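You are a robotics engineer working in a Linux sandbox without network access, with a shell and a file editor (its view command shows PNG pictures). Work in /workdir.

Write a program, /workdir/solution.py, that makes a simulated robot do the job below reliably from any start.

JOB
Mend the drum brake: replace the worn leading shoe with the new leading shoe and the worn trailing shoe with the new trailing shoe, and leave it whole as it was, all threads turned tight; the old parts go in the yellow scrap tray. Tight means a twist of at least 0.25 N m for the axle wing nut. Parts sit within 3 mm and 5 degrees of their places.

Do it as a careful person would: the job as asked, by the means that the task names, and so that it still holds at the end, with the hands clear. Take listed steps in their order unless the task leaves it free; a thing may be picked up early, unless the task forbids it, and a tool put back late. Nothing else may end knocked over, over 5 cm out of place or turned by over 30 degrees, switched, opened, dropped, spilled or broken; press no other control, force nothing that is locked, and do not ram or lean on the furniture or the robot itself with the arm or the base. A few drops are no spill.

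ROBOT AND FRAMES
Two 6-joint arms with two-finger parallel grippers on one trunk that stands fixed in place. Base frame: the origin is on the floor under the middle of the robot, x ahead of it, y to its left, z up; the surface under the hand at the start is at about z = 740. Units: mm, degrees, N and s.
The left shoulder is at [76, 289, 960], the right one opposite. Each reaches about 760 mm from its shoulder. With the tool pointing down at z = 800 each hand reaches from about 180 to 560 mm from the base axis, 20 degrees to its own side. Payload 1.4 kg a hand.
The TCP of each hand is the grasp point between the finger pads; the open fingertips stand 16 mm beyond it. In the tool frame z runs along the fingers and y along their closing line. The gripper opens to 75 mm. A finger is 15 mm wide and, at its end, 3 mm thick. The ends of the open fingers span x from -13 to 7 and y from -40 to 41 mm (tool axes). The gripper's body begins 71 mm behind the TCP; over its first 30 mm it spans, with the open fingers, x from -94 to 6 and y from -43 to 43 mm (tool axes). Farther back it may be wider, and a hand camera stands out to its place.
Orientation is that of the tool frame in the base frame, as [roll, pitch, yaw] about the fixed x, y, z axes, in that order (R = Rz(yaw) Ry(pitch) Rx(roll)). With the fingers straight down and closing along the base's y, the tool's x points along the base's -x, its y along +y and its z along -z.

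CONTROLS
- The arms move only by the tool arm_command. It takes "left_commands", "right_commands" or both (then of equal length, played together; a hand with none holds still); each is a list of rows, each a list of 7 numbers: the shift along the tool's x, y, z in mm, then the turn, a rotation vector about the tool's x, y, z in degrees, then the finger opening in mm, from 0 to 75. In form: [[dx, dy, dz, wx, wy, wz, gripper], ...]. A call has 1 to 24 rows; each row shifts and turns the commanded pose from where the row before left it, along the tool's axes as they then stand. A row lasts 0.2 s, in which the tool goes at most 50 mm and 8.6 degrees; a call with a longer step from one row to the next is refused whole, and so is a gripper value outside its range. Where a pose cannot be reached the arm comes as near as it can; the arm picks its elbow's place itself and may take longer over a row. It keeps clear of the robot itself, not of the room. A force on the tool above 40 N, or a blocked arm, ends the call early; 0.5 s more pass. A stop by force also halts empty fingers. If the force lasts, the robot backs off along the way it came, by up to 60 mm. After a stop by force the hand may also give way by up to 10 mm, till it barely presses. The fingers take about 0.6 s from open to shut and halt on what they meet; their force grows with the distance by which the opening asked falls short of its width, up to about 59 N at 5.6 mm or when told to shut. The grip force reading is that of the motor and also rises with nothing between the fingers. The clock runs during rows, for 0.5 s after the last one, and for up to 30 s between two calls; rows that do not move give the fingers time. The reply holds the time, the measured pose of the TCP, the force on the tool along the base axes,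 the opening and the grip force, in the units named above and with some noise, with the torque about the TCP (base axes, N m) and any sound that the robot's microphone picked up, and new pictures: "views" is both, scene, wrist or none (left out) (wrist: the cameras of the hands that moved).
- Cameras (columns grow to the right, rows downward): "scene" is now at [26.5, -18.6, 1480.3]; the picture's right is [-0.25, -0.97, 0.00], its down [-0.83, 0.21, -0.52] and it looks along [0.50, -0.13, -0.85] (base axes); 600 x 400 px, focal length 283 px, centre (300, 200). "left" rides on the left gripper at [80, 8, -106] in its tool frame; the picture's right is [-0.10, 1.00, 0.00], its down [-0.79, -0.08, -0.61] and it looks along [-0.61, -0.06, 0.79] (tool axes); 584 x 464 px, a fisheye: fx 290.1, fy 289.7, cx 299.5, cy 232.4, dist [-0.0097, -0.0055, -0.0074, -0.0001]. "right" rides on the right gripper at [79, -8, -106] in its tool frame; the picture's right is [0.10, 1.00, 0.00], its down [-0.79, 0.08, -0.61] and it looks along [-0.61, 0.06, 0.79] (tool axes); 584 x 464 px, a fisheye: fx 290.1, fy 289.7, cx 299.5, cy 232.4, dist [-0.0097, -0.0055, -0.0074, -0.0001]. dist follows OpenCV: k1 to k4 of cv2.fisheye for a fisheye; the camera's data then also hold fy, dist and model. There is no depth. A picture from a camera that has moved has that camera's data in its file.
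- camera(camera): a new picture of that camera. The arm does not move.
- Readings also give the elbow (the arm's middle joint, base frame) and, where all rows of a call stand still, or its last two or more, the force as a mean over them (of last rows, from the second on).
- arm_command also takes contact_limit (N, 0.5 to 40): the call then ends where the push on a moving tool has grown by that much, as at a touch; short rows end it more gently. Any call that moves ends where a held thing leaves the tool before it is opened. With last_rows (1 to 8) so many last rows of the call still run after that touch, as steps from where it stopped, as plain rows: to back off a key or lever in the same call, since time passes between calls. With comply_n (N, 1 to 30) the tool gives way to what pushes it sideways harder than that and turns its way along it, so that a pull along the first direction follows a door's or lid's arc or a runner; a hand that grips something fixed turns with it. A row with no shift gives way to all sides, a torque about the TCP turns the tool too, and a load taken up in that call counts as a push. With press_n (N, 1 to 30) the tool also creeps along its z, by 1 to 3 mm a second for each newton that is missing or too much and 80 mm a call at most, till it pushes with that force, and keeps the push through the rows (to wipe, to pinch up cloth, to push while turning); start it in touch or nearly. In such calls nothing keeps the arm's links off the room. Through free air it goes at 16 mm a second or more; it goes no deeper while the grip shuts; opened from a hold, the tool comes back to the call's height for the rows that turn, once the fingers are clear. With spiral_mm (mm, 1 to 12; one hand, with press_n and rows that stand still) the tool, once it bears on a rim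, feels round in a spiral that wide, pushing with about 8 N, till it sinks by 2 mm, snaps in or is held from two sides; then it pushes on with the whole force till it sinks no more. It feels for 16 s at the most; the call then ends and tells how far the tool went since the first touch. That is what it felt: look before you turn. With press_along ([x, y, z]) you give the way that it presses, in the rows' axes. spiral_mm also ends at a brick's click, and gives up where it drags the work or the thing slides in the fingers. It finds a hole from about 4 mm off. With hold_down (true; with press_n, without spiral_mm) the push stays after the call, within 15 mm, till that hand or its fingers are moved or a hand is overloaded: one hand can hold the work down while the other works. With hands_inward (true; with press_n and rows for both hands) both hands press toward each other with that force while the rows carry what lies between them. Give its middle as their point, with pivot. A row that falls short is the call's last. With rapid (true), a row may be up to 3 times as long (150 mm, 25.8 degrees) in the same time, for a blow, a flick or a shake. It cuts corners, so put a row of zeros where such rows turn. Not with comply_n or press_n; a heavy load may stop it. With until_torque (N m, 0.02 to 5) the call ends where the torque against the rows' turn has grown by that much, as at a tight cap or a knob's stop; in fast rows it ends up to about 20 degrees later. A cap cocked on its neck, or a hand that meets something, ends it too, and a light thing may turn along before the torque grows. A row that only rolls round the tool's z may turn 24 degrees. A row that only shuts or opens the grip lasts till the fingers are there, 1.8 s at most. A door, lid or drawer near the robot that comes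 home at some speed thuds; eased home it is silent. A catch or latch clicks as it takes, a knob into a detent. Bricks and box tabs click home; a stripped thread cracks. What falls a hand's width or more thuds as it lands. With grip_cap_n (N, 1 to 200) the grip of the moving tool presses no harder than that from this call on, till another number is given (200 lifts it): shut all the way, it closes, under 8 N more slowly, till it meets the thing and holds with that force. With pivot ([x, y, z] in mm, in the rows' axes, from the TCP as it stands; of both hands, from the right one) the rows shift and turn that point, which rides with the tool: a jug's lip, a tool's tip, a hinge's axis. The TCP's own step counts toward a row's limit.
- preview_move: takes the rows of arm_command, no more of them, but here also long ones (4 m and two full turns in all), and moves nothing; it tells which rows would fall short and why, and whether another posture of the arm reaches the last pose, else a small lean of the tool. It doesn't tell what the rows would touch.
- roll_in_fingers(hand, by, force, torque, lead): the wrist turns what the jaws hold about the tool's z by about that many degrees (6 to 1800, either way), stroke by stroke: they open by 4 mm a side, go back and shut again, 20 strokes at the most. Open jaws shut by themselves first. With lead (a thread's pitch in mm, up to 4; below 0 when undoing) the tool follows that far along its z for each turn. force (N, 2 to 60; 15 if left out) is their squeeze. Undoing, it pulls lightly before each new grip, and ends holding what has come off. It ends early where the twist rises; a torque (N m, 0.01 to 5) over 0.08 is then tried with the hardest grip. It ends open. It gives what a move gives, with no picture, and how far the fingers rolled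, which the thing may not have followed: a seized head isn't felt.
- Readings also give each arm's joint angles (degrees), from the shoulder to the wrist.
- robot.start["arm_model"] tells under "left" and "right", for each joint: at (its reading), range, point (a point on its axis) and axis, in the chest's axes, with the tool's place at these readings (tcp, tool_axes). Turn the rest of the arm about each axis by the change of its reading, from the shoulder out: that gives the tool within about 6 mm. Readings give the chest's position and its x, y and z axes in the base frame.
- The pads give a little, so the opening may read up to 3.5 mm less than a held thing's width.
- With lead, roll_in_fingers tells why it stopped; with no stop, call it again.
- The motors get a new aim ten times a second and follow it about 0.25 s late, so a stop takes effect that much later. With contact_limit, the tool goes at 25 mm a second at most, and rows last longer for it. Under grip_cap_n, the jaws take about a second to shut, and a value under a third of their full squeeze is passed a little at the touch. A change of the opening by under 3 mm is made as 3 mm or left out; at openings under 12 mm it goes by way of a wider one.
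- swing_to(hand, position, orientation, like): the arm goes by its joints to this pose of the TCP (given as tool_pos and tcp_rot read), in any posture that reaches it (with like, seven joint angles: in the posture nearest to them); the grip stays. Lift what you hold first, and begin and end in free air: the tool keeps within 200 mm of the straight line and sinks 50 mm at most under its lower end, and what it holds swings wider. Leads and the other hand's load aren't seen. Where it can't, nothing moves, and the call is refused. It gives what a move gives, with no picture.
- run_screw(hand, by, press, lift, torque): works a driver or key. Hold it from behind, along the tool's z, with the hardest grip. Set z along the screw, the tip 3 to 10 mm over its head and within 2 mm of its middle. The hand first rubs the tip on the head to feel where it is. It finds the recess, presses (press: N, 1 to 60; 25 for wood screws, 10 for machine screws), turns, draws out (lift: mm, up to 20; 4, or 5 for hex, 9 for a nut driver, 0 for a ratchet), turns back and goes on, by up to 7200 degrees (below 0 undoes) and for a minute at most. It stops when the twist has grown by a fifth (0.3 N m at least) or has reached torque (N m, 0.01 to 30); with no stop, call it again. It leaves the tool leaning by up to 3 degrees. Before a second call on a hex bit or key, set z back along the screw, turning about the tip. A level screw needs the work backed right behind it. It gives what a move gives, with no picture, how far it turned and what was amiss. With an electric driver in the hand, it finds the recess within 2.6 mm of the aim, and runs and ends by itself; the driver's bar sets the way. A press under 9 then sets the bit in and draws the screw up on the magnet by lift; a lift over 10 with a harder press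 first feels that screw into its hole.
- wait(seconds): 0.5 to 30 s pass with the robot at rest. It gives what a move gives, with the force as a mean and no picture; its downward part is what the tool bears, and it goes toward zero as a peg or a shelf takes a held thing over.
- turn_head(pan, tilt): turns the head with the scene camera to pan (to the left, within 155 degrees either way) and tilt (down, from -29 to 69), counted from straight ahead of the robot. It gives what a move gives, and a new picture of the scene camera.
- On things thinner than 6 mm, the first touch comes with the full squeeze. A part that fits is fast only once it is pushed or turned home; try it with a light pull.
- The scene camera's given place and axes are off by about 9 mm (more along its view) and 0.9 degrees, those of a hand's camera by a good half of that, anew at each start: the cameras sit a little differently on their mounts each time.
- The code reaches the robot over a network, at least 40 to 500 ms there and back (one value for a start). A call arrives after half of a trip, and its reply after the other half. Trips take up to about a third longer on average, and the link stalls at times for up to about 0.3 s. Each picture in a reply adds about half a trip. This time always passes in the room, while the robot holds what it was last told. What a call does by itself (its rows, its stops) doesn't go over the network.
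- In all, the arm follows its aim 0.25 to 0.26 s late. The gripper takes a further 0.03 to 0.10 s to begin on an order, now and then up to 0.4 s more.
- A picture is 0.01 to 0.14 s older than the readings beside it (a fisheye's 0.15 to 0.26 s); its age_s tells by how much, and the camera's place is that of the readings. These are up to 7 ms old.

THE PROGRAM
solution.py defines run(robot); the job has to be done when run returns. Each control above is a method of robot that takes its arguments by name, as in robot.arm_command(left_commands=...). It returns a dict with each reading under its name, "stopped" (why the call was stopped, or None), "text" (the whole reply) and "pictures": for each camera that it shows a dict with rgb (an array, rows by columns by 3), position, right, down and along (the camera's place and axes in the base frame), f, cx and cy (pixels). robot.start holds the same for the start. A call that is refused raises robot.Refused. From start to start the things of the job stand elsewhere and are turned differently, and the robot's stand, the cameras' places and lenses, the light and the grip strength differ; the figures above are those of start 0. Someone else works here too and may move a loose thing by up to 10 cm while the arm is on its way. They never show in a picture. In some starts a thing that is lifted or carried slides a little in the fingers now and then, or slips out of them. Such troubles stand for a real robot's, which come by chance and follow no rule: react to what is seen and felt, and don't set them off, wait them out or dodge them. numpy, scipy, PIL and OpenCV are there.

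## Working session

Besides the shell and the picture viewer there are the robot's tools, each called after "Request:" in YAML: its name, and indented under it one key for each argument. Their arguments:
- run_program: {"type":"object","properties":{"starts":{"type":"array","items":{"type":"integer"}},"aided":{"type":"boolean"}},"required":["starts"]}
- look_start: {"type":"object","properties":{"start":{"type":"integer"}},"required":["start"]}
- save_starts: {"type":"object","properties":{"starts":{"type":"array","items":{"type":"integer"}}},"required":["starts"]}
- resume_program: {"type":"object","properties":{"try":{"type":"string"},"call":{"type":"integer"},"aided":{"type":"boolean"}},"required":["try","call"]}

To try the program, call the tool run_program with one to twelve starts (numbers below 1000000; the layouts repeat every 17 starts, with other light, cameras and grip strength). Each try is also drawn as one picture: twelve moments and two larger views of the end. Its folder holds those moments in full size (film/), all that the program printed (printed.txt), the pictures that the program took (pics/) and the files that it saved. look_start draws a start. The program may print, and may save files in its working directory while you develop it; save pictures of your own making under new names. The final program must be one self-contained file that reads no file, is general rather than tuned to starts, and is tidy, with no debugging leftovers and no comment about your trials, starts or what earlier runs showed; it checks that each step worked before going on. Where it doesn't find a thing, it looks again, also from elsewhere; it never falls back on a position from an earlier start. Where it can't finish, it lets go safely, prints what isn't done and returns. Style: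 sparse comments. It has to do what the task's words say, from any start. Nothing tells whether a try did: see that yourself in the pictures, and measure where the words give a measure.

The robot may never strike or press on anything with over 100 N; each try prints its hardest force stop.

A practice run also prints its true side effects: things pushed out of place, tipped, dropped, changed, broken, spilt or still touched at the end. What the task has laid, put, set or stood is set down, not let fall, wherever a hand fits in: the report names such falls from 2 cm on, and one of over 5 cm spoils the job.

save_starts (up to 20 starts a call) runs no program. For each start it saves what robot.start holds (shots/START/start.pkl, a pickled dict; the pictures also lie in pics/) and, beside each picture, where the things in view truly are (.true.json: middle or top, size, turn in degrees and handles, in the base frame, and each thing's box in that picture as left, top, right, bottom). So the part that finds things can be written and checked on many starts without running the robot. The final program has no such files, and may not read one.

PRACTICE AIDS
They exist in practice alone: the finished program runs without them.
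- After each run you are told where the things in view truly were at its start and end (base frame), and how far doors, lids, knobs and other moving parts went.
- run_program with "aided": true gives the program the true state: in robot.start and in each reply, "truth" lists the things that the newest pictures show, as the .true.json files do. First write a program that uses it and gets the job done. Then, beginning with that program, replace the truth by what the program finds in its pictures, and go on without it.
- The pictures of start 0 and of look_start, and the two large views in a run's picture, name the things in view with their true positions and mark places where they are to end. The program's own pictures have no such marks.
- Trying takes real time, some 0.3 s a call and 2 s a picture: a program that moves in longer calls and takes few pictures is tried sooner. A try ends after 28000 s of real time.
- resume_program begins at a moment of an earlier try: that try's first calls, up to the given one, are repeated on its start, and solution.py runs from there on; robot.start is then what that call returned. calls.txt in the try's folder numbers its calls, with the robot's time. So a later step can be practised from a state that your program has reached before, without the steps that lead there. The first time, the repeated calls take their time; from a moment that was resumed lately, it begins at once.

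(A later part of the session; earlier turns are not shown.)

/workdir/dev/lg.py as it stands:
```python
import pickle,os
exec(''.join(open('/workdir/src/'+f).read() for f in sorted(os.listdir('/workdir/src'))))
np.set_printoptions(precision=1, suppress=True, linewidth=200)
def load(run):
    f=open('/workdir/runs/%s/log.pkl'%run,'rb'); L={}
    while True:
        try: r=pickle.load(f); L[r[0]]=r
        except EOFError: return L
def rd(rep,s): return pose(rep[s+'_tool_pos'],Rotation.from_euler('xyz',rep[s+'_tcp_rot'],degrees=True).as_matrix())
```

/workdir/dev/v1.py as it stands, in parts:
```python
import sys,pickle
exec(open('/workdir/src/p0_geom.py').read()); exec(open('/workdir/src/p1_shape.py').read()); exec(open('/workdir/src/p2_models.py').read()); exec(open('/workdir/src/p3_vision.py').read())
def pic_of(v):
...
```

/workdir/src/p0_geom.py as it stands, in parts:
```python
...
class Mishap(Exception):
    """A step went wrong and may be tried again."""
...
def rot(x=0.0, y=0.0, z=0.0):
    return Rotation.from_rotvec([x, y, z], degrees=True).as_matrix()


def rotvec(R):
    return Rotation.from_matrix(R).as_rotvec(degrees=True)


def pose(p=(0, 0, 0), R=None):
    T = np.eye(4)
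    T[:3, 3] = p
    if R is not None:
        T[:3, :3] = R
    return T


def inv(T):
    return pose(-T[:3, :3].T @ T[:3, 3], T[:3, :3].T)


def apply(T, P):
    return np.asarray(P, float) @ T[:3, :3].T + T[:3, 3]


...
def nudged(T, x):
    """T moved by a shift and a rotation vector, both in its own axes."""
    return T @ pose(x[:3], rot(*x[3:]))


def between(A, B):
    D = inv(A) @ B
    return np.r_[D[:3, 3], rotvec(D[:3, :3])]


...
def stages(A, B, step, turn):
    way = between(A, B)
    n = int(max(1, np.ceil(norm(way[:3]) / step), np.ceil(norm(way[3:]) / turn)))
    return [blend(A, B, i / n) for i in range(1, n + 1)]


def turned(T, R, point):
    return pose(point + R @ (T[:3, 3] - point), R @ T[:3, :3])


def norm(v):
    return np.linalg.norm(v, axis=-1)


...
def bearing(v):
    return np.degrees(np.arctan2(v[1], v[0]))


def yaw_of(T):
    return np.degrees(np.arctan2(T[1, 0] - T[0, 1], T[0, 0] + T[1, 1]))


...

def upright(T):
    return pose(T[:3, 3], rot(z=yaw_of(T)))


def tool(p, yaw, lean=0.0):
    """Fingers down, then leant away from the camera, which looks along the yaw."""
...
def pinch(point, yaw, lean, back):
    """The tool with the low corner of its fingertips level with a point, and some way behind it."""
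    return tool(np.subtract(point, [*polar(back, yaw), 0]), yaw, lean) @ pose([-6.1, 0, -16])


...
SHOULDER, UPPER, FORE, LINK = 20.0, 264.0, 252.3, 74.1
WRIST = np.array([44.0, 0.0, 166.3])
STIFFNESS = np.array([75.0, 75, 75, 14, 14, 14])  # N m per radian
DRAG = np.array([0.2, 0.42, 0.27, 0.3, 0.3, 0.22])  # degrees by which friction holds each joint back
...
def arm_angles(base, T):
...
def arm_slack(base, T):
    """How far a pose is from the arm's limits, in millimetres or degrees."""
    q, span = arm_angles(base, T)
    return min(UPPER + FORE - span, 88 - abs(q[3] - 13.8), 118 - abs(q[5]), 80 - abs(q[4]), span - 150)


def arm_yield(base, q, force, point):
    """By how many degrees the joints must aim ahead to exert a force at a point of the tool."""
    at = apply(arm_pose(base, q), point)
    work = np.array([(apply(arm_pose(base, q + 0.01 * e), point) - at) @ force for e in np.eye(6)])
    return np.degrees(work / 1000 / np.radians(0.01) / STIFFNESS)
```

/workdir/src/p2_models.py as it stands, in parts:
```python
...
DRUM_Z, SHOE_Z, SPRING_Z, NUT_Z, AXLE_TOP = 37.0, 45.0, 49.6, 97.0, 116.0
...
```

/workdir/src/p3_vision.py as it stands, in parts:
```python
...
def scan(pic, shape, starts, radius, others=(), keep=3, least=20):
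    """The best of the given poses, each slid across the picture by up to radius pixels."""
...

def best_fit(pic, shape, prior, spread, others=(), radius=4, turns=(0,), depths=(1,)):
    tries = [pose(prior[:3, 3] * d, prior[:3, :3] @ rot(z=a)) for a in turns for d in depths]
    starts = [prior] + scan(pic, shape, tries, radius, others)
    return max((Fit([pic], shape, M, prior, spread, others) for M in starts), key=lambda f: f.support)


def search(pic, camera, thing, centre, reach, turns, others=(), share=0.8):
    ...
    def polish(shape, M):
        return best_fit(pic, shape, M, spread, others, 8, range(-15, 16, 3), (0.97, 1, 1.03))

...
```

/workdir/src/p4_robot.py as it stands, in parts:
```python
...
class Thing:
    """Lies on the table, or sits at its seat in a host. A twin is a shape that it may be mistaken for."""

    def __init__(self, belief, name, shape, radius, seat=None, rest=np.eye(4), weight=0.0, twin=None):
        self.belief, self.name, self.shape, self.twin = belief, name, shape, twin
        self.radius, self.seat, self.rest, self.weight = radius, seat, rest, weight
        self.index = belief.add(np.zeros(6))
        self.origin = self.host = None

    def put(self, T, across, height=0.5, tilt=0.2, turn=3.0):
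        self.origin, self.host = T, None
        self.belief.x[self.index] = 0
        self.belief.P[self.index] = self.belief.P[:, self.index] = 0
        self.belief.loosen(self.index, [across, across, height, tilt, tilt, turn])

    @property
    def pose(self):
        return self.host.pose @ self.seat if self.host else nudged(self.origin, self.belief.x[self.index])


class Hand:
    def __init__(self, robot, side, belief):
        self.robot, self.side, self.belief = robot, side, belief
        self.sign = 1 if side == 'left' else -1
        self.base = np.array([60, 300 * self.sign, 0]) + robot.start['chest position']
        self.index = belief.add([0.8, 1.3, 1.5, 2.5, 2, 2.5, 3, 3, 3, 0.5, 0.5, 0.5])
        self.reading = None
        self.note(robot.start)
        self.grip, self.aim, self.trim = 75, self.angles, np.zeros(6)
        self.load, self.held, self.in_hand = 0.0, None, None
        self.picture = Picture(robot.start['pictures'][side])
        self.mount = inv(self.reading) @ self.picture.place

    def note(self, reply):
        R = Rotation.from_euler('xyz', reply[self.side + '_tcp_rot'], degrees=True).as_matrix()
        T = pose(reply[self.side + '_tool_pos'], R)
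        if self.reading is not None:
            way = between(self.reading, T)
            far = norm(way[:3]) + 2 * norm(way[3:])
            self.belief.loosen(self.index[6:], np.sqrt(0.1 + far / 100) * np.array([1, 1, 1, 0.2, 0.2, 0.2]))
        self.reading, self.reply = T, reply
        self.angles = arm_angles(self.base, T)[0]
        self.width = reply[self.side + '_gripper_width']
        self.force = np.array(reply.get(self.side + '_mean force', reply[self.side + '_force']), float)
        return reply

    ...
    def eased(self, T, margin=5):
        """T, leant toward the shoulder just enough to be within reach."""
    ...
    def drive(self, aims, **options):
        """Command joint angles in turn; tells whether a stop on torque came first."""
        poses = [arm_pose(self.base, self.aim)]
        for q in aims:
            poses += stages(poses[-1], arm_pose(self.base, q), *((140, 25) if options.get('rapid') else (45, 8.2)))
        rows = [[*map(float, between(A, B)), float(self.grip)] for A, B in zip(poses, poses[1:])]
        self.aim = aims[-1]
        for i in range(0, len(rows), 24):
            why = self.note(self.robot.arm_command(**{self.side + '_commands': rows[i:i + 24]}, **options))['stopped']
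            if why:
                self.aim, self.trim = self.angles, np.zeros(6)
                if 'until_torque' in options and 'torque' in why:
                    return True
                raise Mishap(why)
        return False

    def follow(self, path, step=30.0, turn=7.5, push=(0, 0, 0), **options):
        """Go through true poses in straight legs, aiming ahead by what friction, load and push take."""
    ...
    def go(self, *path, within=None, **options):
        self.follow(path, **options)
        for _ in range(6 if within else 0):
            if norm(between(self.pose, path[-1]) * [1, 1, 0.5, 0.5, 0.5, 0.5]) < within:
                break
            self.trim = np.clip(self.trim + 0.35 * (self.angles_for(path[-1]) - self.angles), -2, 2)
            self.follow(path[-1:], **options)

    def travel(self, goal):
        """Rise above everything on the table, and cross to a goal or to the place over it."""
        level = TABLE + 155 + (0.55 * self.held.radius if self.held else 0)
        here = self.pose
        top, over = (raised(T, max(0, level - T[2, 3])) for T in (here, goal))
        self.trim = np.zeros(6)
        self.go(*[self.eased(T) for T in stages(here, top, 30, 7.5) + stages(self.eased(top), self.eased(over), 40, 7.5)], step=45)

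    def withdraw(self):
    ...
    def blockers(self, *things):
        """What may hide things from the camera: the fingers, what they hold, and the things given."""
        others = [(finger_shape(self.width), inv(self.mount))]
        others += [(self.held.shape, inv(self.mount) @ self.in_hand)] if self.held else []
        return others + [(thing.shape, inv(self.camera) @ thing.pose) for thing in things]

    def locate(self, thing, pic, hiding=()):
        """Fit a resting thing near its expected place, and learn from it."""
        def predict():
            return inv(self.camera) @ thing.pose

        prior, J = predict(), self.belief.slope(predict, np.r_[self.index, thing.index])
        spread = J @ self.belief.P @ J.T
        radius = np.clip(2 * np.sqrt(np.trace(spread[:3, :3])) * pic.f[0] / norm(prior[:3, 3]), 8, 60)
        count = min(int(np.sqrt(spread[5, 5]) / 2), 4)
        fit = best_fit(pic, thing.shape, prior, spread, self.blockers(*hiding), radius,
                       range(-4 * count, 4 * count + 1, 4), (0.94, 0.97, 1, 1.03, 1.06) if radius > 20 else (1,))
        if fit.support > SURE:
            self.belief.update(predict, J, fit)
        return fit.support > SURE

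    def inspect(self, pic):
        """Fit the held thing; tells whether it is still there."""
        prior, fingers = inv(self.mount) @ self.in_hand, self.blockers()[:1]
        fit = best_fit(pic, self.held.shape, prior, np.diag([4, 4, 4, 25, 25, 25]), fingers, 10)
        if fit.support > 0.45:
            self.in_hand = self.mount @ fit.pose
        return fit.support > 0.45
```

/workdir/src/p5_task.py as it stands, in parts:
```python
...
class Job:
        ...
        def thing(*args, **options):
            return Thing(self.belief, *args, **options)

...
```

View /tmp/a.png

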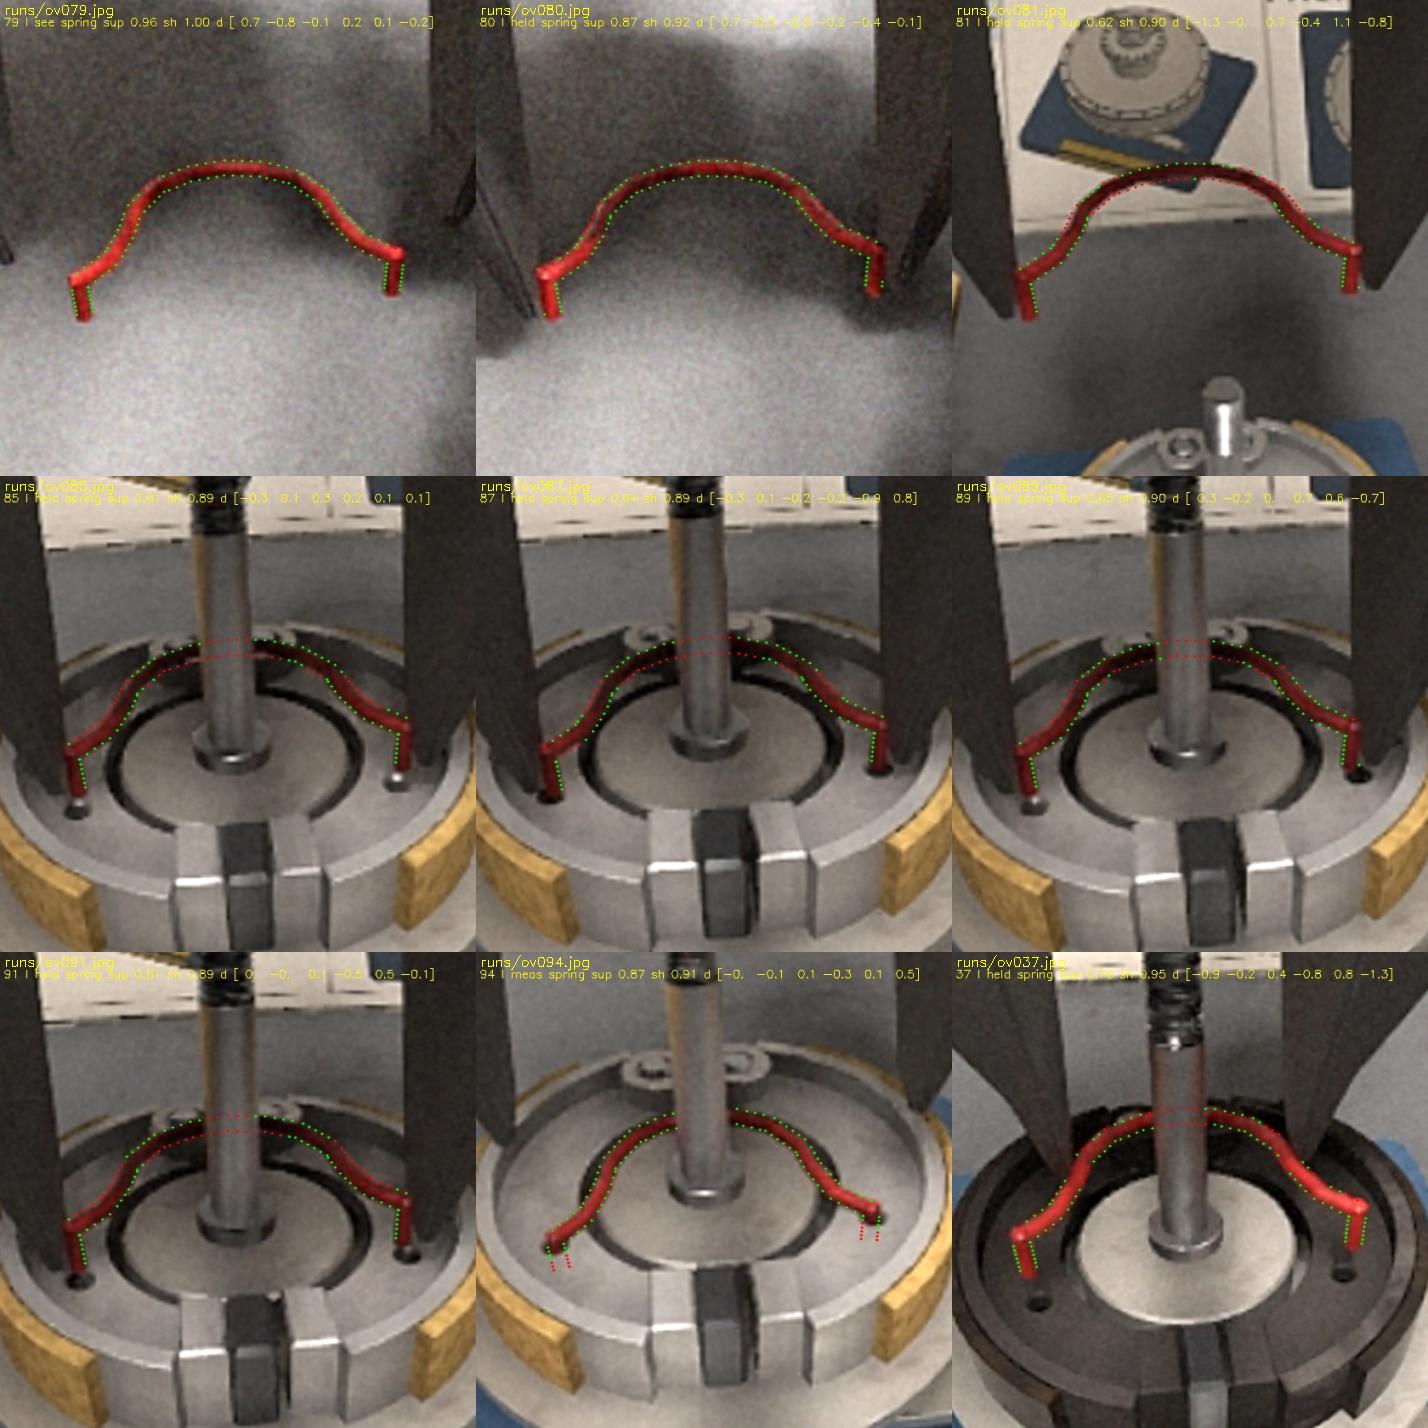

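```bash
cd /workdir; cat >> dev/lg.py <<'E'
def trace(L,s,a,b,T0=None):
    """commanded vs read pose, integrating rows from the first call"""
    T=T0
    for c in sorted(L):
        r=L[c]
        if T is None and s+'_tool_pos' in r[3]: T=rd(pickle.load(open('/workdir/shots/%d/start.pkl'%START,'rb')),s)
        for row in r[2].get(s+'_commands',[]): T=nudged(T,np.array(row[:6]))
        if r[3].get('stopped') and s+'_commands' in r[2]: T=rd(r[3],s)
        if a<=c<=b and s+'_tool_pos' in r[3]:
            R=rd(r[3],s); print(c,r[1][:4],len(r[2].get(s+'_commands',[])),'read',R[:3,3],'cmd-read',T[:3,3]-R[:3,3],rotvec(T[:3,:3]@R[:3,:3].T),'F',r[3][s+'_force'],r[3][s+'_moment'],r[3][s+'_gripper_width'])
E
python3 - <<'E'
exec(open('/workdir/dev/lg.py').read())
START=8
L=load('022_start8')
trace(L,'left',400,411); print()
trace(L,'left',420,471); print(); trace(L,'left',503,515)
E
```

```text
400 arm_ 6 read [234.7 -14.6 774.4] cmd-read [-3.  -7.8 -2.6] [0.6 0.3 0.1] F [0.8, 0.4, 0.4] [0.07, 0.04, 0.0] 74.6
401 arm_ 4 read [234.8 -14.4 773.3] cmd-read [-3.7 -7.3 -2.1] [0.6 0.4 0.2] F [0.3, 0.2, 0.1] [-0.01, 0.02, 0.02] 74.6
402 arm_ 4 read [234.7 -14.3 773.1] cmd-read [-4.1 -7.2 -1.9] [0.7 0.4 0.2] F [0.8, -1.3, -0.1] [0.04, 0.06, 0.02] 74.6
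403 arm_ 4 read [234.5 -13.9 772.9] cmd-read [-4.4 -7.3 -1.8] [ 0.7  0.5 -0. ] F [0.2, 0.6, 0.7] [-0.04, 0.06, -0.01] 74.6
404 arm_ 4 read [234.7 -13.8 772.8] cmd-read [-5.1 -7.1 -1.7] [0.7 0.6 0. ] F [1.5, -2.0, 0.1] [0.04, 0.09, 0.06] 74.6
405 arm_ 4 read [234.7 -13.9 772.7] cmd-read [-5.5 -7.1 -1.4] [0.7 0.7 0.1] F [1.0, -0.6, 0.2] [0.06, 0.08, 0.05] 74.6
406 arm_ 4 read [234.6 -13.9 772.4] cmd-read [-5.8 -7.1 -0.8] [0.8 0.7 0.1] F [1.7, -0.8, -0.7] [0.05, 0.09, 0.05] 74.6
407 arm_ 8 read [235.  -14.8 767. ] cmd-read [-6.2 -6.1 -4.5] [1.  0.8 0.1] F [0.0, 0.9, 1.8] [0.0, 0.11, 0.02] 74.6
408 arm_ 1 read [233.6 -13.9 766. ] cmd-read [-4.8 -7.  -3.5] [0.7 0.7 0.1] F [1.7, -0.8, 1.3] [-0.01, 0.02, 0.01] 64.4
409 arm_ 11 read [229.7  -8.7 780.7] cmd-read [ -1.9 -10.3   2.7] [0.1 0.4 0.2] F [0.7, 0.0, -0.4] [-0.01, 0.0, 0.02] 64.4
410 wait 0 read [229.7  -8.7 780.8] cmd-read [ -1.9 -10.3   2.6] [0.1 0.4 0.2] F [0.5, -1.5, -1.2] [-0.05, 0.06, -0.01] 64.4

421 arm_ 8 read [468.5  88.7 806.4] cmd-read [-0.4 -8.8 -1.7] [ 0.  -0.2  0.4] F [-1.3, 0.8, -0.6] [-0.03, 0.01, -0.01] 64.4
422 arm_ 4 read [469.5  87.6 806.8] cmd-read [-1.4 -8.4 -2.2] [ 0.1 -0.1  0.4] F [-0.1, 0.0, 0.1] [0.02, 0.04, 0.02] 64.4
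423 arm_ 4 read [468.7  88.  805.1] cmd-read [-0.9 -9.2 -0.8] [ 0.1 -0.2  0.5] F [-1.4, 1.4, 0.5] [-0.03, 0.02, -0.01] 64.4
424 arm_ 4 read [468.6  87.7 804.7] cmd-read [-0.9 -9.4 -0.1] [ 0.1 -0.2  0. ] F [-2.0, 1.2, -0.8] [-0.03, -0.03, 0.02] 64.4
425 arm_ 4 read [468.5  88.2 805.2] cmd-read [ -0.8 -10.3  -0.1] [ 0.  -0.2  0. ] F [-2.1, 1.3, -0.3] [-0.03, -0.03, -0.01] 64.4
426 arm_ 4 read [469.9  85.6 807.8] cmd-read [-2.2 -8.3 -2.4] [0.1 0.1 0.1] F [0.3, -0.5, -0.8] [-0.05, 0.01, -0.01] 64.4
427 arm_ 4 read [468.3  85.8 807.3] cmd-read [-1.1 -8.1 -2.5] [ 0.1 -0.1  0.2] F [0.8, -0.3, -0.2] [0.03, 0.02, -0.02] 64.4
428 wait 0 read [468.5  86.2 807.4] cmd-read [-1.3 -8.5 -2.6] [ 0.1 -0.1  0.2] F [-0.2, -0.1, 0.0] [-0.02, 0.02, 0.0] 64.4
430 arm_ 5 read [467.8  86.2 804.8] cmd-read [-0.1 -8.  -1.8] [-0.1 -0.2  0.2] F [-1.8, 0.5, 0.1] [-0.02, 0.0, 0.02] 64.4
431 arm_ 4 read [468.9  86.7 805. ] cmd-read [-0.8 -8.2 -2.2] [-0.1 -0.1  0.1] F [-2.1, 0.7, -0.2] [-0.03, 0.0, -0.01] 64.4
432 arm_ 10 read [469.1  87.1 804.6] cmd-read [-1.  -8.6 -5.3] [-0.1 -0.1  0.1] F [-1.4, -0.3, 1.5] [0.01, -0.02, -0.01] 64.4
433 arm_ 4 read [468.   86.9 800.3] cmd-read [-3.  -6.9 -6.1] [0.3 0.3 0.2] F [0.4, -0.8, 0.7] [-0.02, 0.03, 0.01] 64.4
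434 arm_ 24 read [468.   86.9 800.3] cmd-read [-3.  -6.9 -6.1] [ 0.2  0.3 -0. ] F [0.0, 0.1, 3.5] [-0.08, -0.03, 0.0] 64.4
435 arm_ 24 read [468.3  86.8 800.4] cmd-read [-3.3 -6.8 -6.2] [0.3 0.2 0. ] F [0.0, -0.1, 1.4] [0.01, 0.01, 0.02] 64.4
436 arm_ 5 read [468.   86.5 802.3] cmd-read [ 0.1 -8.   2. ] [-0.2 -0.4  0.1] F [-1.9, -0.5, -0.3] [0.02, 0.01, 0.02] 64.4
437 arm_ 5 read [468.1  87.  803.8] cmd-read [ 0.4 -8.3  1.8] [-0.3 -0.6 -0. ] F [-2.6, 2.0, -0.6] [0.0, -0.04, -0.01] 64.4
438 arm_ 4 read [468.8  87.  804.6] cmd-read [-0.  -8.3  1.7] [-0.2 -0.6 -0.1] F [1.3, -1.2, 0.6] [0.01, 0.0, 0.0] 64.4
439 wait 0 read [468.8  87.  804.6] cmd-read [-0.  -8.3  1.7] [-0.2 -0.6 -0.1] F [0.9, -0.7, -0.8] [0.03, -0.03, 0.02] 64.4
441 arm_ 4 read [470.5  86.7 807.2] cmd-read [-1.3 -7.4 -1.5] [-0.1  0.2 -0.1] F [0.9, 0.5, 0.1] [0.03, -0.01, -0.01] 64.4
442 arm_ 4 read [470.1  87.2 807.5] cmd-read [-1.3 -7.6 -2.5] [-0.2  0.1 -0.1] F [-1.1, 0.8, 0.5] [0.03, -0.01, 0.0] 64.4
443 arm_ 4 read [470.2  87.2 807.1] cmd-read [-1.6 -7.4 -2.8] [-0.3  0.1 -0.2] F [-0.8, 0.7, 0.3] [0.0, -0.02, 0.01] 64.4
444 arm_ 4 read [470.  87. 806.] cmd-read [-1.7 -7.  -2.4] [-0.  -0.1  0.1] F [0.4, 0.0, -0.7] [-0.04, 0.0, 0.04] 64.4
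445 arm_ 4 read [470.3  86.6 805.9] cmd-read [-2.2 -6.4 -2.5] [0.1 0.2 0.1] F [3.2, -1.9, -0.9] [0.05, 0.07, 0.0] 64.4
446 arm_ 4 read [469.1  86.1 806.4] cmd-read [-1.3 -5.5 -3.3] [ 0.  -0.1  0.3] F [3.8, -1.1, -0.9] [0.02, 0.02, -0.01] 64.4
447 arm_ 4 read [470.1  87.7 804.9] cmd-read [-2.2 -6.6 -2.2] [0.1 0.1 0.1] F [0.0, -0.9, 0.2] [0.01, 0.02, -0.02] 64.4
448 arm_ 8 read [470.1  87.6 804.7] cmd-read [-2.2 -6.5 -5.5] [-0.   0.2  0.2] F [-0.2, -0.6, 1.7] [0.01, -0.01, 0.03] 64.4
449 arm_ 4 read [470.1  87.8 804.7] cmd-read [ -5.3  -5.1 -10.6] [0.2 1.  0.2] F [-0.7, -0.1, 2.9] [0.06, -0.03, 0.02] 64.4
450 arm_ 24 read [469.9  87.8 804.7] cmd-read [ -5.1  -5.1 -10.6] [0.1 0.8 0.3] F [0.3, -1.5, 3.9] [0.13, -0.06, 0.03] 64.4
451 arm_ 24 read [469.8  87.  805. ] cmd-read [ -5.   -4.3 -10.9] [0.4 0.9 0.2] F [-1.3, 0.3, 1.9] [0.02, 0.0, 0.0] 64.4
452 arm_ 4 read [469.6  87.6 806.3] cmd-read [-1.7 -6.5 -2.1] [-0.2 -0.2  0.1] F [-0.8, -0.2, -0.1] [0.01, 0.02, 0.0] 64.4
453 wait 0 read [469.6  87.6 806.3] cmd-read [-1.7 -6.5 -2.1] [-0.2 -0.2  0.1] F [0.6, -0.6, -0.3] [0.0, 0.04, -0.03] 64.4
455 arm_ 4 read [469.3  86.7 804.8] cmd-read [-2.2 -6.3 -2.5] [-0.2  0.1  0.4] F [2.0, -0.7, 1.0] [0.05, 0.06, 0.05] 64.4
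456 arm_ 9 read [469.8  86.8 804.7] cmd-read [-2.7 -6.4 -5.9] [-0.2  0.1  0.3] F [1.0, 0.7, 1.6] [0.06, -0.03, -0.05] 64.4
457 arm_ 4 read [469.6  86.6 804.7] cmd-read [ -5.7  -4.6 -11.1] [0.1 0.9 0.2] F [-1.6, 0.4, 1.8] [0.03, 0.0, 0.02] 64.4
458 arm_ 24 read [470.1  86.6 804.4] cmd-read [ -6.2  -4.6 -10.8] [ 0.   1.1 -0.1] F [0.6, -0.8, 3.1] [0.13, 0.0, 0.0] 64.4
459 arm_ 24 read [470.1  86.4 804.6] cmd-read [ -6.2  -4.4 -11. ] [0.3 1.  0.2] F [-0.4, 0.0, 1.3] [0.06, -0.03, -0.02] 64.4
460 arm_ 4 read [467.6  87.6 805.2] cmd-read [-0.5 -7.2 -1.4] [-0.3 -0.4  0. ] F [0.0, 0.3, -0.9] [-0.05, 0.03, 0.04] 64.4
461 arm_ 4 read [468.9  86.7 806.5] cmd-read [-1.4 -6.6 -2.3] [-0.3 -0.3  0. ] F [1.2, -1.3, -0.1] [0.03, 0.01, -0.01] 64.4
462 wait 0 read [469.   86.9 806.3] cmd-read [-1.5 -6.8 -2.1] [-0.3 -0.3  0. ] F [0.8, -0.7, 0.4] [-0.01, 0.01, 0.02] 64.4
464 arm_ 4 read [469.1  87.3 804.8] cmd-read [-1.8 -7.5 -2.1] [ 0.1 -0.4 -0. ] F [-0.3, 0.3, -0.9] [-0.01, 0.02, -0.04] 64.4
465 arm_ 4 read [468.6  86.9 804.9] cmd-read [-1.5 -7.3 -2.2] [ 0.2 -0.5  0. ] F [0.4, -0.9, 0.5] [0.02, 0.02, -0.03] 64.4
466 arm_ 9 read [467.9  86.2 801.6] cmd-read [-0.8 -6.6 -2.4] [-0.1 -0.7 -0. ] F [-0.1, 0.1, -0.6] [-0.03, -0.02, 0.01] 64.4
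467 arm_ 4 read [467.3  86.1 800.2] cmd-read [-3.4 -4.9 -6.2] [0.2 0.1 0. ] F [0.1, 0.4, -0.4] [0.0, 0.0, 0.02] 64.4
468 arm_ 8 read [468.   86.3 800.1] cmd-read [-1.  -6.7 -6.2] [-0.2 -0.6 -0.1] F [0.5, 0.9, 1.1] [-0.04, 0.05, -0.01] 64.4
469 arm_ 4 read [467.8  85.8 800.2] cmd-read [-1.2 -6.5 -2.2] [-0.  -0.2  0.2] F [0.3, 1.0, 0.7] [-0.05, -0.02, 0.02] 64.4
470 arm_ 1 read [469.5  86.  802.2] cmd-read [-2.9 -6.7 -4.2] [-0.  -0.1  0.1] F [-1.6, 1.1, 0.4] [0.02, 0.02, -0.02] 69.3
471 arm_ 10 read [470.8  85.4 826.8] cmd-read [-2.5 -6.5 -1.7] [-0.3 -0.3  0.1] F [-0.6, 0.9, 0.1] [-0.01, 0.0, -0.01] 69.3

503 arm_ 4 read [485.   89.7 905.3] cmd-read [  4.5 -10.1  12.8] [-1.4 -2.8  0.2] F [-0.3, 0.2, -4.0] [0.02, 0.03, 0.03] 53.5
504 wait 0 read [485.   89.7 905.3] cmd-read [  4.5 -10.1  12.8] [-1.4 -2.8  0.2] F [-0.3, 0.1, -3.6] [0.04, 0.05, 0.05] 53.5
506 arm_ 4 read [483.9  88.9 904.2] cmd-read [  5.  -10.9  12. ] [-1.5 -3.1  0.2] F [4.7, -2.2, -3.9] [0.07, 0.04, -0.03] 53.5
507 arm_ 4 read [484.1  89.2 903.9] cmd-read [  4.8 -11.5  12. ] [-1.5 -3.1  0.2] F [-0.5, 0.5, -3.4] [0.04, 0.07, 0.0] 53.5
508 arm_ 4 read [484.   88.4 902.7] cmd-read [  4.8 -11.1  13.1] [-1.6 -3.   0.2] F [-0.1, -0.4, -3.6] [0.03, 0.01, -0.01] 53.5
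509 arm_ 8 read [483.2  88.1 900.2] cmd-read [  5.6 -10.9  12.1] [-1.6 -3.2  0.2] F [-0.6, 0.5, -4.5] [-0.01, 0.08, 0.01] 53.5
510 arm_ 4 read [482.9  89.  894.3] cmd-read [ 1.9 -9.7  6.5] [-1.1 -1.6  0.2] F [0.2, 0.2, -2.7] [0.0, 0.05, -0.02] 53.5
511 arm_ 24 read [484.2  88.7 838.5] cmd-read [  5.6 -12.5   4.7] [-1.5 -2.3  0. ] F [-0.1, 0.3, -2.6] [-0.01, 0.2, 0.02] 53.5
512 arm_ 1 read [484.2  88.7 838.4] cmd-read [  5.7 -12.4   4.8] [-1.5 -2.3  0. ] F [0.2, -1.0, -3.5] [0.03, 0.14, 0.01] 53.5
513 arm_ 4 read [484.1  89.4 833.2] cmd-read [-2.3 -7.6 -0.1] [-0.1 -0.1  0.1] F [0.7, -1.6, -2.3] [0.02, 0.11, 0.01] 53.5
514 arm_ 1 read [484.3  89.7 834. ] cmd-read [-2.5 -7.9 -0.9] [-0.1 -0.2  0. ] F [-0.4, -0.1, -0.4] [-0.03, 0.01, 0.03] 74.6
515 arm_ 10 read [484.2  89.8 852. ] cmd-read [-2.  -7.2  1.6] [-0.2 -0.5  0.3] F [0.1, -0.2, 0.0] [-0.03, 0.03, -0.01] 74.6
```

```bash
cd /workdir; python3 - <<'E'
exec(open('/workdir/dev/lg.py').read())
for run,START in (('022_start8',8),('022_start3',3)):
  L=load(run)
  for s in ('left','right'):
    T=rd(pickle.load(open('/workdir/shots/%d/start.pkl'%START,'rb')),s); print(run,s,'start',T[:3,3])
    D=[]
    for c in sorted(L):
        r=L[c]
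        rows=r[2].get(s+'_commands',[])
        for row in rows: T=nudged(T,np.array(row[:6]))
        if len(rows)>1:
            R=rd(r[3],s); D.append(np.r_[c,R[:3,3],T[:3,3]-R[:3,3],rotvec(T[:3,:3]@R[:3,:3].T)])
    D=np.array(D)
    for d in D[:8]: print('   ',d)
    for i in range(0,len(D),20): print(np.median(D[i:i+20],0))
E
```

```text
022_start8 left start [325.3 218.  972.1]
    [  1.  335.5 289.2 997.5  -0.5   0.8   2.5  -0.1   0.1  -0.3]
    [ 11.  455.9  95.6 960.    0.2  -1.1  -5.   -0.1  -0.3  -0.1]
    [ 14.  445.6 343.  958.   -1.    0.5  -0.1  -0.2   0.1  -0.4]
    [ 17.  430.  313.2 908.2  -0.5   0.4   1.4   0.   -0.1   0. ]
    [ 20.  429.6 313.6 908.5  -0.1   0.    1.1   0.   -0.1  -0.1]
    [ 23.  484.4  88.3 892.2   1.6   0.   -1.8  -0.   -0.1  -0. ]
    [ 26.  486.2  86.9 879.7  -0.2   1.2  -3.9   0.    0.2  -0. ]
    [ 27.  485.8  87.9 877.2   0.2   0.6  -2.8   0.2   0.1  -0.1]
[ 35.  485.2  88.9 853.7  -0.    0.1  -1.5  -0.    0.1  -0. ]
[ 80.  489.1  91.8 856.5   0.8  -0.9  -1.9  -0.   -0.1   0.1]
[124.  487.2  89.8 859.2  -0.5  -2.9  -1.6  -0.1  -0.3   0.1]
[160.5 484.   92.6 860.6  -1.3  -5.4  -0.5  -0.3  -0.2  -0.2]
[195.5 486.6  91.2 826.5  -3.8  -7.   -0.8  -0.2   0.1  -0.1]
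[230.5 391.5 197.8 786.8  -3.4  -6.7  -1.1  -0.1   0.   -0. ]
[292.5 471.4  45.5 822.5  -1.2  -8.5   1.1  -0.2  -0.4   0.1]
[348.5 488.6 345.9 788.6  -2.5  -8.1  -0.4  -0.   -0.1   0.1]
[377.5 499.9 131.5 820.7  -0.   -8.4   0.7  -0.2  -0.3   0.2]
[404.5 234.9 -12.3 785.6  -2.   -8.6  -1.8   0.2   0.1   0.2]
[433.5 468.8  87.  805.   -1.2  -8.1  -2.3   0.   -0.1   0.1]
[457.5 469.5  86.8 804.7  -2.2  -6.4  -4.4   0.    0.1   0.2]
[487.  389.2  99.2 859.9   1.1  -7.    1.8  -0.8  -1.4   0.2]
[519.5 406.4 160.2 835.9  -2.1  -8.3  -1.9  -0.3  -0.2   0.2]
[549.5 487.1  89.1 875.1  -2.3  -8.   -0.7  -0.3  -0.3   0.2]
[579.5 487.4  89.4 863.3  -4.4  -8.7  -2.6  -0.1   0.1   0.1]
[622.  485.6  88.5 858.2  -4.9  -9.6  -3.5   0.1   0.3   0. ]
[665.5 485.7  88.7 855.4  -5.  -12.5  -4.4   0.    0.2  -0. ]
[687.  487.6  88.4 853.   -6.  -13.   -4.6   0.1   0.4  -0.1]
022_start8 right start [270.9 -44.6 966.8]
    [   2.   335.1 -290.5 1000.1   -0.1    0.5   -0.1    0.6    0.2    0. ]
    [  4.  439.1  36.8 948.8   1.   -0.8  -2.4  -0.2   0.2   0.2]
    [   7.   410.  -170.2  957.     0.1    0.3    0.9    0.1    0.2    0. ]
    [  10.   339.2 -288.  1001.5   -1.6   -0.1    0.8    0.3    0.3   -0.1]
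    [233.  506.   34.  892.3  -1.6  -0.3   3.9  -0.   -0.3   0.1]
    [236.  503.4  32.6 821.8   1.3   1.5   4.4   0.6  -0.5  -0.1]
    [237.  503.7  33.  823.5   1.4   1.7   4.2   0.4  -0.6  -0.1]
    [238.  505.1  34.1 826.    0.4   1.    2.7   0.2  -0.2  -0.1]
[242.5 437.2 -68.8 824.8   0.7   0.6   1.8   0.1  -0.3   0. ]
[ 322.   421.3 -105.2  813.1    1.1    1.1    0.6    0.2   -0.    -0. ]
022_start3 left start [268.6  60.2 967.2]
    [  1.  335.8 291.5 999.5  -0.8  -1.5   0.5  -0.6   0.2  -0.2]
    [ 11.  452.3 -33.3 945.7  -0.5   0.3  -1.8   0.2   0.1  -0.3]
    [ 14.  461.9 230.9 957.8   0.4  -0.4   0.1  -0.1  -0.1  -0.1]
    [ 17.  427.8 214.  907.3  -0.   -0.7   2.2  -0.   -0.1  -0.2]
    [ 20.  427.3 213.8 908.3   0.5  -0.5   1.3   0.   -0.2  -0.1]
    [ 23.  336.  287.7 999.5  -0.7  -0.1   0.7  -0.   -0.1   0.2]
[ 15.5 427.6 222.4 951.8  -0.2  -0.4   0.6  -0.   -0.1  -0.2]
022_start3 right start [ 331.4 -216.   989.3]
    [   2.   335.9 -289.3  998.4   -0.9   -0.7    1.6    0.1   -0.1    0.2]
    [   4.   484.3 -105.3  955.    -3.4   -1.1   -2.6   -0.3    0.9    0.1]
    [   7.   423.9 -310.4  950.     1.    -0.1    1.9   -0.    -0.4   -0.1]
    [  10.   339.7 -287.  1002.4   -1.6    0.1   -0.1   -0.1    0.2    0.2]
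    [ 24.  503.3 -75.3 903.9  -0.5   0.8  -2.7  -0.1   0.2   0.4]
    [ 27.  503.1 -74.1 889.1  -0.2   0.5  -2.    0.2  -0.1   0.1]
    [ 32.  502.6 -70.5 862.5  -0.6  -0.9  -0.2  -0.2  -0.1  -0.1]
    [ 34.  506.8 -75.9 862.5  -0.7   0.5  -0.4   0.9   0.5   0.1]
[ 39.  502.7 -75.4 864.2  -0.3  -0.2  -1.2  -0.    0.1   0.1]
[ 86.  500.4 -69.8 866.5   1.7  -0.8  -1.1  -0.    0.1   0.1]
[130.  503.  -72.6 869.8   3.1  -1.5  -1.5   0.    0.1   0.1]
[167.  504.2 -58.3 947.2   5.7  -2.6 -77.7   0.    0.   -0.4]
[191.  467.8 -83.6 898.   35.7  -5.1 -67.1   3.2  -3.5  -0.5]
```

```bash
cd /workdir; python3 - <<'E'
exec(open('/workdir/dev/lg.py').read())
import json
for k in range(17):
    T={}
    for c in('scene','left','right'):
        d=json.load(open('/workdir/shots/%d/pics/000_%s.true.json'%(k,c)))
        for t in (d if isinstance(d,list) else d['things']): T[t['name']]=t
    p=np.r_[T['brake back plate']['centre'][:2],740+NUT_Z+3]
    base=min([np.array([60,s*300,960.]) for s in(1,-1)],key=lambda b:norm(b-p))
    az=bearing(p-base)
    print(k,p,'D %.0f az %.0f'%(norm((p-base)[:2]),az),[[int(arm_slack(base,pinch(p,az+a,lean,4.6))) for a in(-70,-46,0,46,70)] for lean in (20,30)], T['yellow scrap tray']['centre'][:2],T['brake parts board']['centre'][:2],T['brake parts board']['yaw'])
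E
```

```text
0 [492. -31. 840.] D 509 az 32 [[18, 31, 40, 31, 18], [24, 45, 60, 45, 24]] [490.0, -319.0] [545.0, 242.0] -90.0
1 [521.  19. 840.] D 540 az -31 [[-8, 7, 21, 7, -8], [4, 38, 55, 38, 4]] [480.0, -281.0] [545.0, 292.0] -90.0
2 [530.  68. 840.] D 524 az -26 [[6, 23, 37, 23, 6], [19, 42, 58, 42, 19]] [493.0, -240.0] [549.0, 356.0] -91.0
3 [506. -80. 840.] D 497 az 26 [[21, 33, 43, 33, 21], [27, 47, 62, 47, 27]] [436.0, -314.0] [549.0, 240.0] -91.0
4 [503. -84. 840.] D 493 az 26 [[23, 34, 44, 34, 23], [28, 47, 63, 47, 28]] [515.0, -297.0] [547.0, 198.0] -89.0
5 [492.  64. 840.] D 492 az -29 [[23, 34, 44, 34, 23], [28, 47, 63, 47, 28]] [536.0, -204.0] [549.0, 362.0] -90.0
6 [503.  36. 840.] D 516 az -31 [[14, 29, 39, 29, 14], [22, 43, 59, 43, 22]] [475.0, -240.0] [545.0, 342.0] -90.0
7 [512. -91. 840.] D 498 az 25 [[21, 33, 43, 33, 21], [27, 47, 62, 47, 27]] [487.0, -315.0] [550.0, 211.0] -89.0
8 [485.  77. 840.] D 480 az -28 [[26, 37, 46, 37, 26], [31, 49, 64, 49, 31]] [435.0, -164.0] [545.0, 342.0] -90.0
9 [514.  13. 840.] D 537 az -32 [[-5, 10, 24, 10, -5], [6, 39, 56, 39, 6]] [542.0, -283.0] [545.0, 292.0] -90.0
10 [502.  67. 840.] D 500 az -28 [[21, 33, 42, 33, 21], [27, 46, 62, 46, 27]] [491.0, -244.0] [545.0, 342.0] -90.0
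11 [520.  93. 840.] D 504 az -24 [[19, 32, 41, 32, 19], [25, 45, 61, 45, 25]] [525.0, -167.0] [545.0, 392.0] -90.0
12 [508.  35. 840.] D 521 az -31 [[10, 26, 38, 26, 10], [21, 43, 59, 43, 21]] [468.0, -204.0] [551.0, 355.0] -91.0
13 [512.  18. 840.] D 533 az -32 [[-1, 14, 28, 14, -1], [11, 40, 56, 40, 11]] [467.0, -282.0] [545.0, 292.0] -90.0
14 [485.  27. 840.] D 505 az -33 [[19, 31, 41, 31, 19], [25, 45, 61, 45, 25]] [444.0, -267.0] [545.0, 292.0] -90.0
15 [495. -56. 840.] D 499 az 29 [[21, 33, 43, 33, 21], [27, 46, 62, 46, 27]] [481.0, -296.0] [545.0, 242.0] -90.0
16 [524.  70. 840.] D 518 az -26 [[12, 28, 38, 28, 12], [22, 43, 59, 43, 22]] [487.0, -157.0] [545.0, 342.0] -90.0
```

```bash
cd /workdir; cp -r src dev/src_022; python3 - <<'E'
import re
def sub(f,a,b,n=1):
    s=open(f).read(); assert s.count(a)>=1,(f,a); open(f,'w').write(s.replace(a,b) if n==0 else s.replace(a,b,n))
f='src/p0_geom.py'
sub(f,'''def upright(T):
    return pose(T[:3, 3], rot(z=yaw_of(T)))


''','')
sub(f,'''WRIST = np.array([44.0, 0.0, 166.3])
''','''WRIST, LENS = np.array([44.0, 0.0, 166.3]), np.array([80.0, 0.0, -106.0])
DECK_X, DECK_Z = 180.0, 910.0  # the hand cameras must stay in front of or above the robot's deck
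''')
sub(f,'''    q, span = arm_angles(base, T)
    return min(UPPER + FORE - span, 88 - abs(q[3] - 13.8), 118 - abs(q[5]), 80 - abs(q[4]), span - 150)
''','''    q, span = arm_angles(base, T)
    x, _, z = apply(T, LENS)
    return min(UPPER + FORE - span, span - 150, 88 - abs(q[3] - 13.8), 80 - abs(q[4]), 118 - abs(q[5]),
               max(x - DECK_X, z - DECK_Z))
''')
f='src/p3_vision.py'
sub(f,'''def best_fit(pic, shape, prior, spread, others=(), radius=4, turns=(0,), depths=(1,)):
    tries = [pose(prior[:3, 3] * d, prior[:3, :3] @ rot(z=a)) for a in turns for d in depths]
    starts = [prior] + scan(pic, shape, tries, radius, others)
''','''def variants(M, turns=(0,), depths=(1,)):
    return [pose(M[:3, 3] * d, M[:3, :3] @ rot(z=a)) for a in turns for d in depths]


def best_fit(pic, shape, prior, spread, others, radius, tries):
    starts = [prior] + scan(pic, shape, tries, radius, others)
''')
sub(f,"others, 8, range(-15, 16, 3), (0.97, 1, 1.03))","others, 8, variants(M, range(-15, 16, 3), (0.97, 1, 1.03)))")
f='src/p4_robot.py'
sub(f,'''    """Lies on the table, or sits at its seat in a host. A twin is a shape that it may be mistaken for."""

    def __init__(self, belief, name, shape, radius, seat=None, rest=np.eye(4), weight=0.0, twin=None):
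        self.belief, self.name, self.shape, self.twin = belief, name, shape, twin
''','''    """Lies on the table, or sits at its seat in a host.

    It looks the same again after a turn by its period; a twin is a shape that it may be mistaken for.
    """

    def __init__(self, belief, name, shape, radius, seat=None, rest=np.eye(4), weight=0.0, period=360, twin=None):
        self.belief, self.name, self.shape, self.period, self.twin = belief, name, shape, period, twin
''')
sub(f,'''        self.grip, self.aim, self.trim = 75, self.angles, np.zeros(6)
''','''        self.grip = self.opening = 75
        self.aim, self.trim = self.angles, np.zeros(6)
''')
sub(f,'''        self.force = np.array(reply.get(self.side + '_mean force', reply[self.side + '_force']), float)
''','''        self.twist = reply[self.side + '_moment'][2]
''')
sub(f,"self.reading, self.reply = T, reply","self.reading = T")
sub(f,'''            why = self.note(self.robot.arm_command(**{self.side + '_commands': rows[i:i + 24]}, **options))['stopped']
            if why:
                self.aim, self.trim = self.angles, np.zeros(6)
                if 'until_torque' in options and 'torque' in why:
                    return True
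                raise Mishap(why)
        return False
''','''            reply = self.note(self.robot.arm_command(**{self.side + '_commands': rows[i:i + 24]}, **options))
            why = reply['stopped']
            if why or any('out of reach' in key for key in reply):
                self.aim, self.trim = self.angles, np.zeros(6)
                if why and not ('until_torque' in options and 'torque' in why):
                    raise Mishap(why)
                return bool(why)
        return False
''')
sub(f,'''            self.follow(path[-1:], **options)

''','''            self.follow(path[-1:], **options)
        if norm(between(self.pose, path[-1])[:3]) > 20:
            raise Mishap('the %s hand is held up' % self.side)

''')
sub(f,'''        self.trim = np.zeros(6)
        self.go(*[self.eased(T) for T in stages(here, top, 30, 7.5) + stages(self.eased(top), self.eased(over), 40, 7.5)], step=45)
''','''        self.aim, self.trim = self.aim - self.trim, np.zeros(6)
        way = stages(here, top, 30, 7.5) + stages(self.eased(top), self.eased(over), 40, 7.5)
        self.go(*[self.eased(T) for T in way], step=45)
        drift = self.angles + arm_yield(self.base, self.angles, [0, 0, self.load], np.zeros(3)) - self.aim
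        self.aim = self.aim + drift - 0.8 * np.clip(drift, -DRAG, DRAG)
''')
sub(f,'''        fit = best_fit(pic, thing.shape, prior, spread, self.blockers(*hiding), radius,
                       range(-4 * count, 4 * count + 1, 4), (0.94, 0.97, 1, 1.03, 1.06) if radius > 20 else (1,))
''','''        tries = variants(prior, range(-4 * count, 4 * count + 1, 4), (0.94, 0.97, 1, 1.03, 1.06) if radius > 20 else (1,))
        fit = best_fit(pic, thing.shape, prior, spread, self.blockers(*hiding), radius, tries)
''')
s=open(f).read()
s=s[:s.index("    def inspect(self, pic):")]+'''    def inspect(self, pic, others=()):
        """Fit the held thing; tells whether it is still there."""
        eye, shape, others = inv(self.mount), self.held.shape, self.blockers()[:1] + list(others)
        prior = eye @ self.in_hand
        fit = best_fit(pic, shape, prior, np.diag([4, 4, 4, 25, 25, 25]), others, 10, [prior])
        if fit.support < 0.65:
            swung = [eye @ turned(self.in_hand, rot(y=a), [0, 0, 10]) for a in range(-40, 41, 4)]
            slid = best_fit(pic, shape, prior, np.diag([64, 64, 64, 400, 400, 400]), others, 24, swung)
            fit = slid if slid.support > max(fit.support + 0.1, 0.55) else fit
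        if fit.support > 0.45:
            self.in_hand = self.mount @ fit.pose
        return fit.support > 0.45


'''
open(f,'w').write(s)
E
grep -n "upright\|\.force\|\.reply" src/*.py dev/debug.py
```

```text
src/p5_task.py:278:        note('stroke', by_hub, round(turn), hand.width, hand.force, hand.reply[hand.side + '_moment'], stopped)
```

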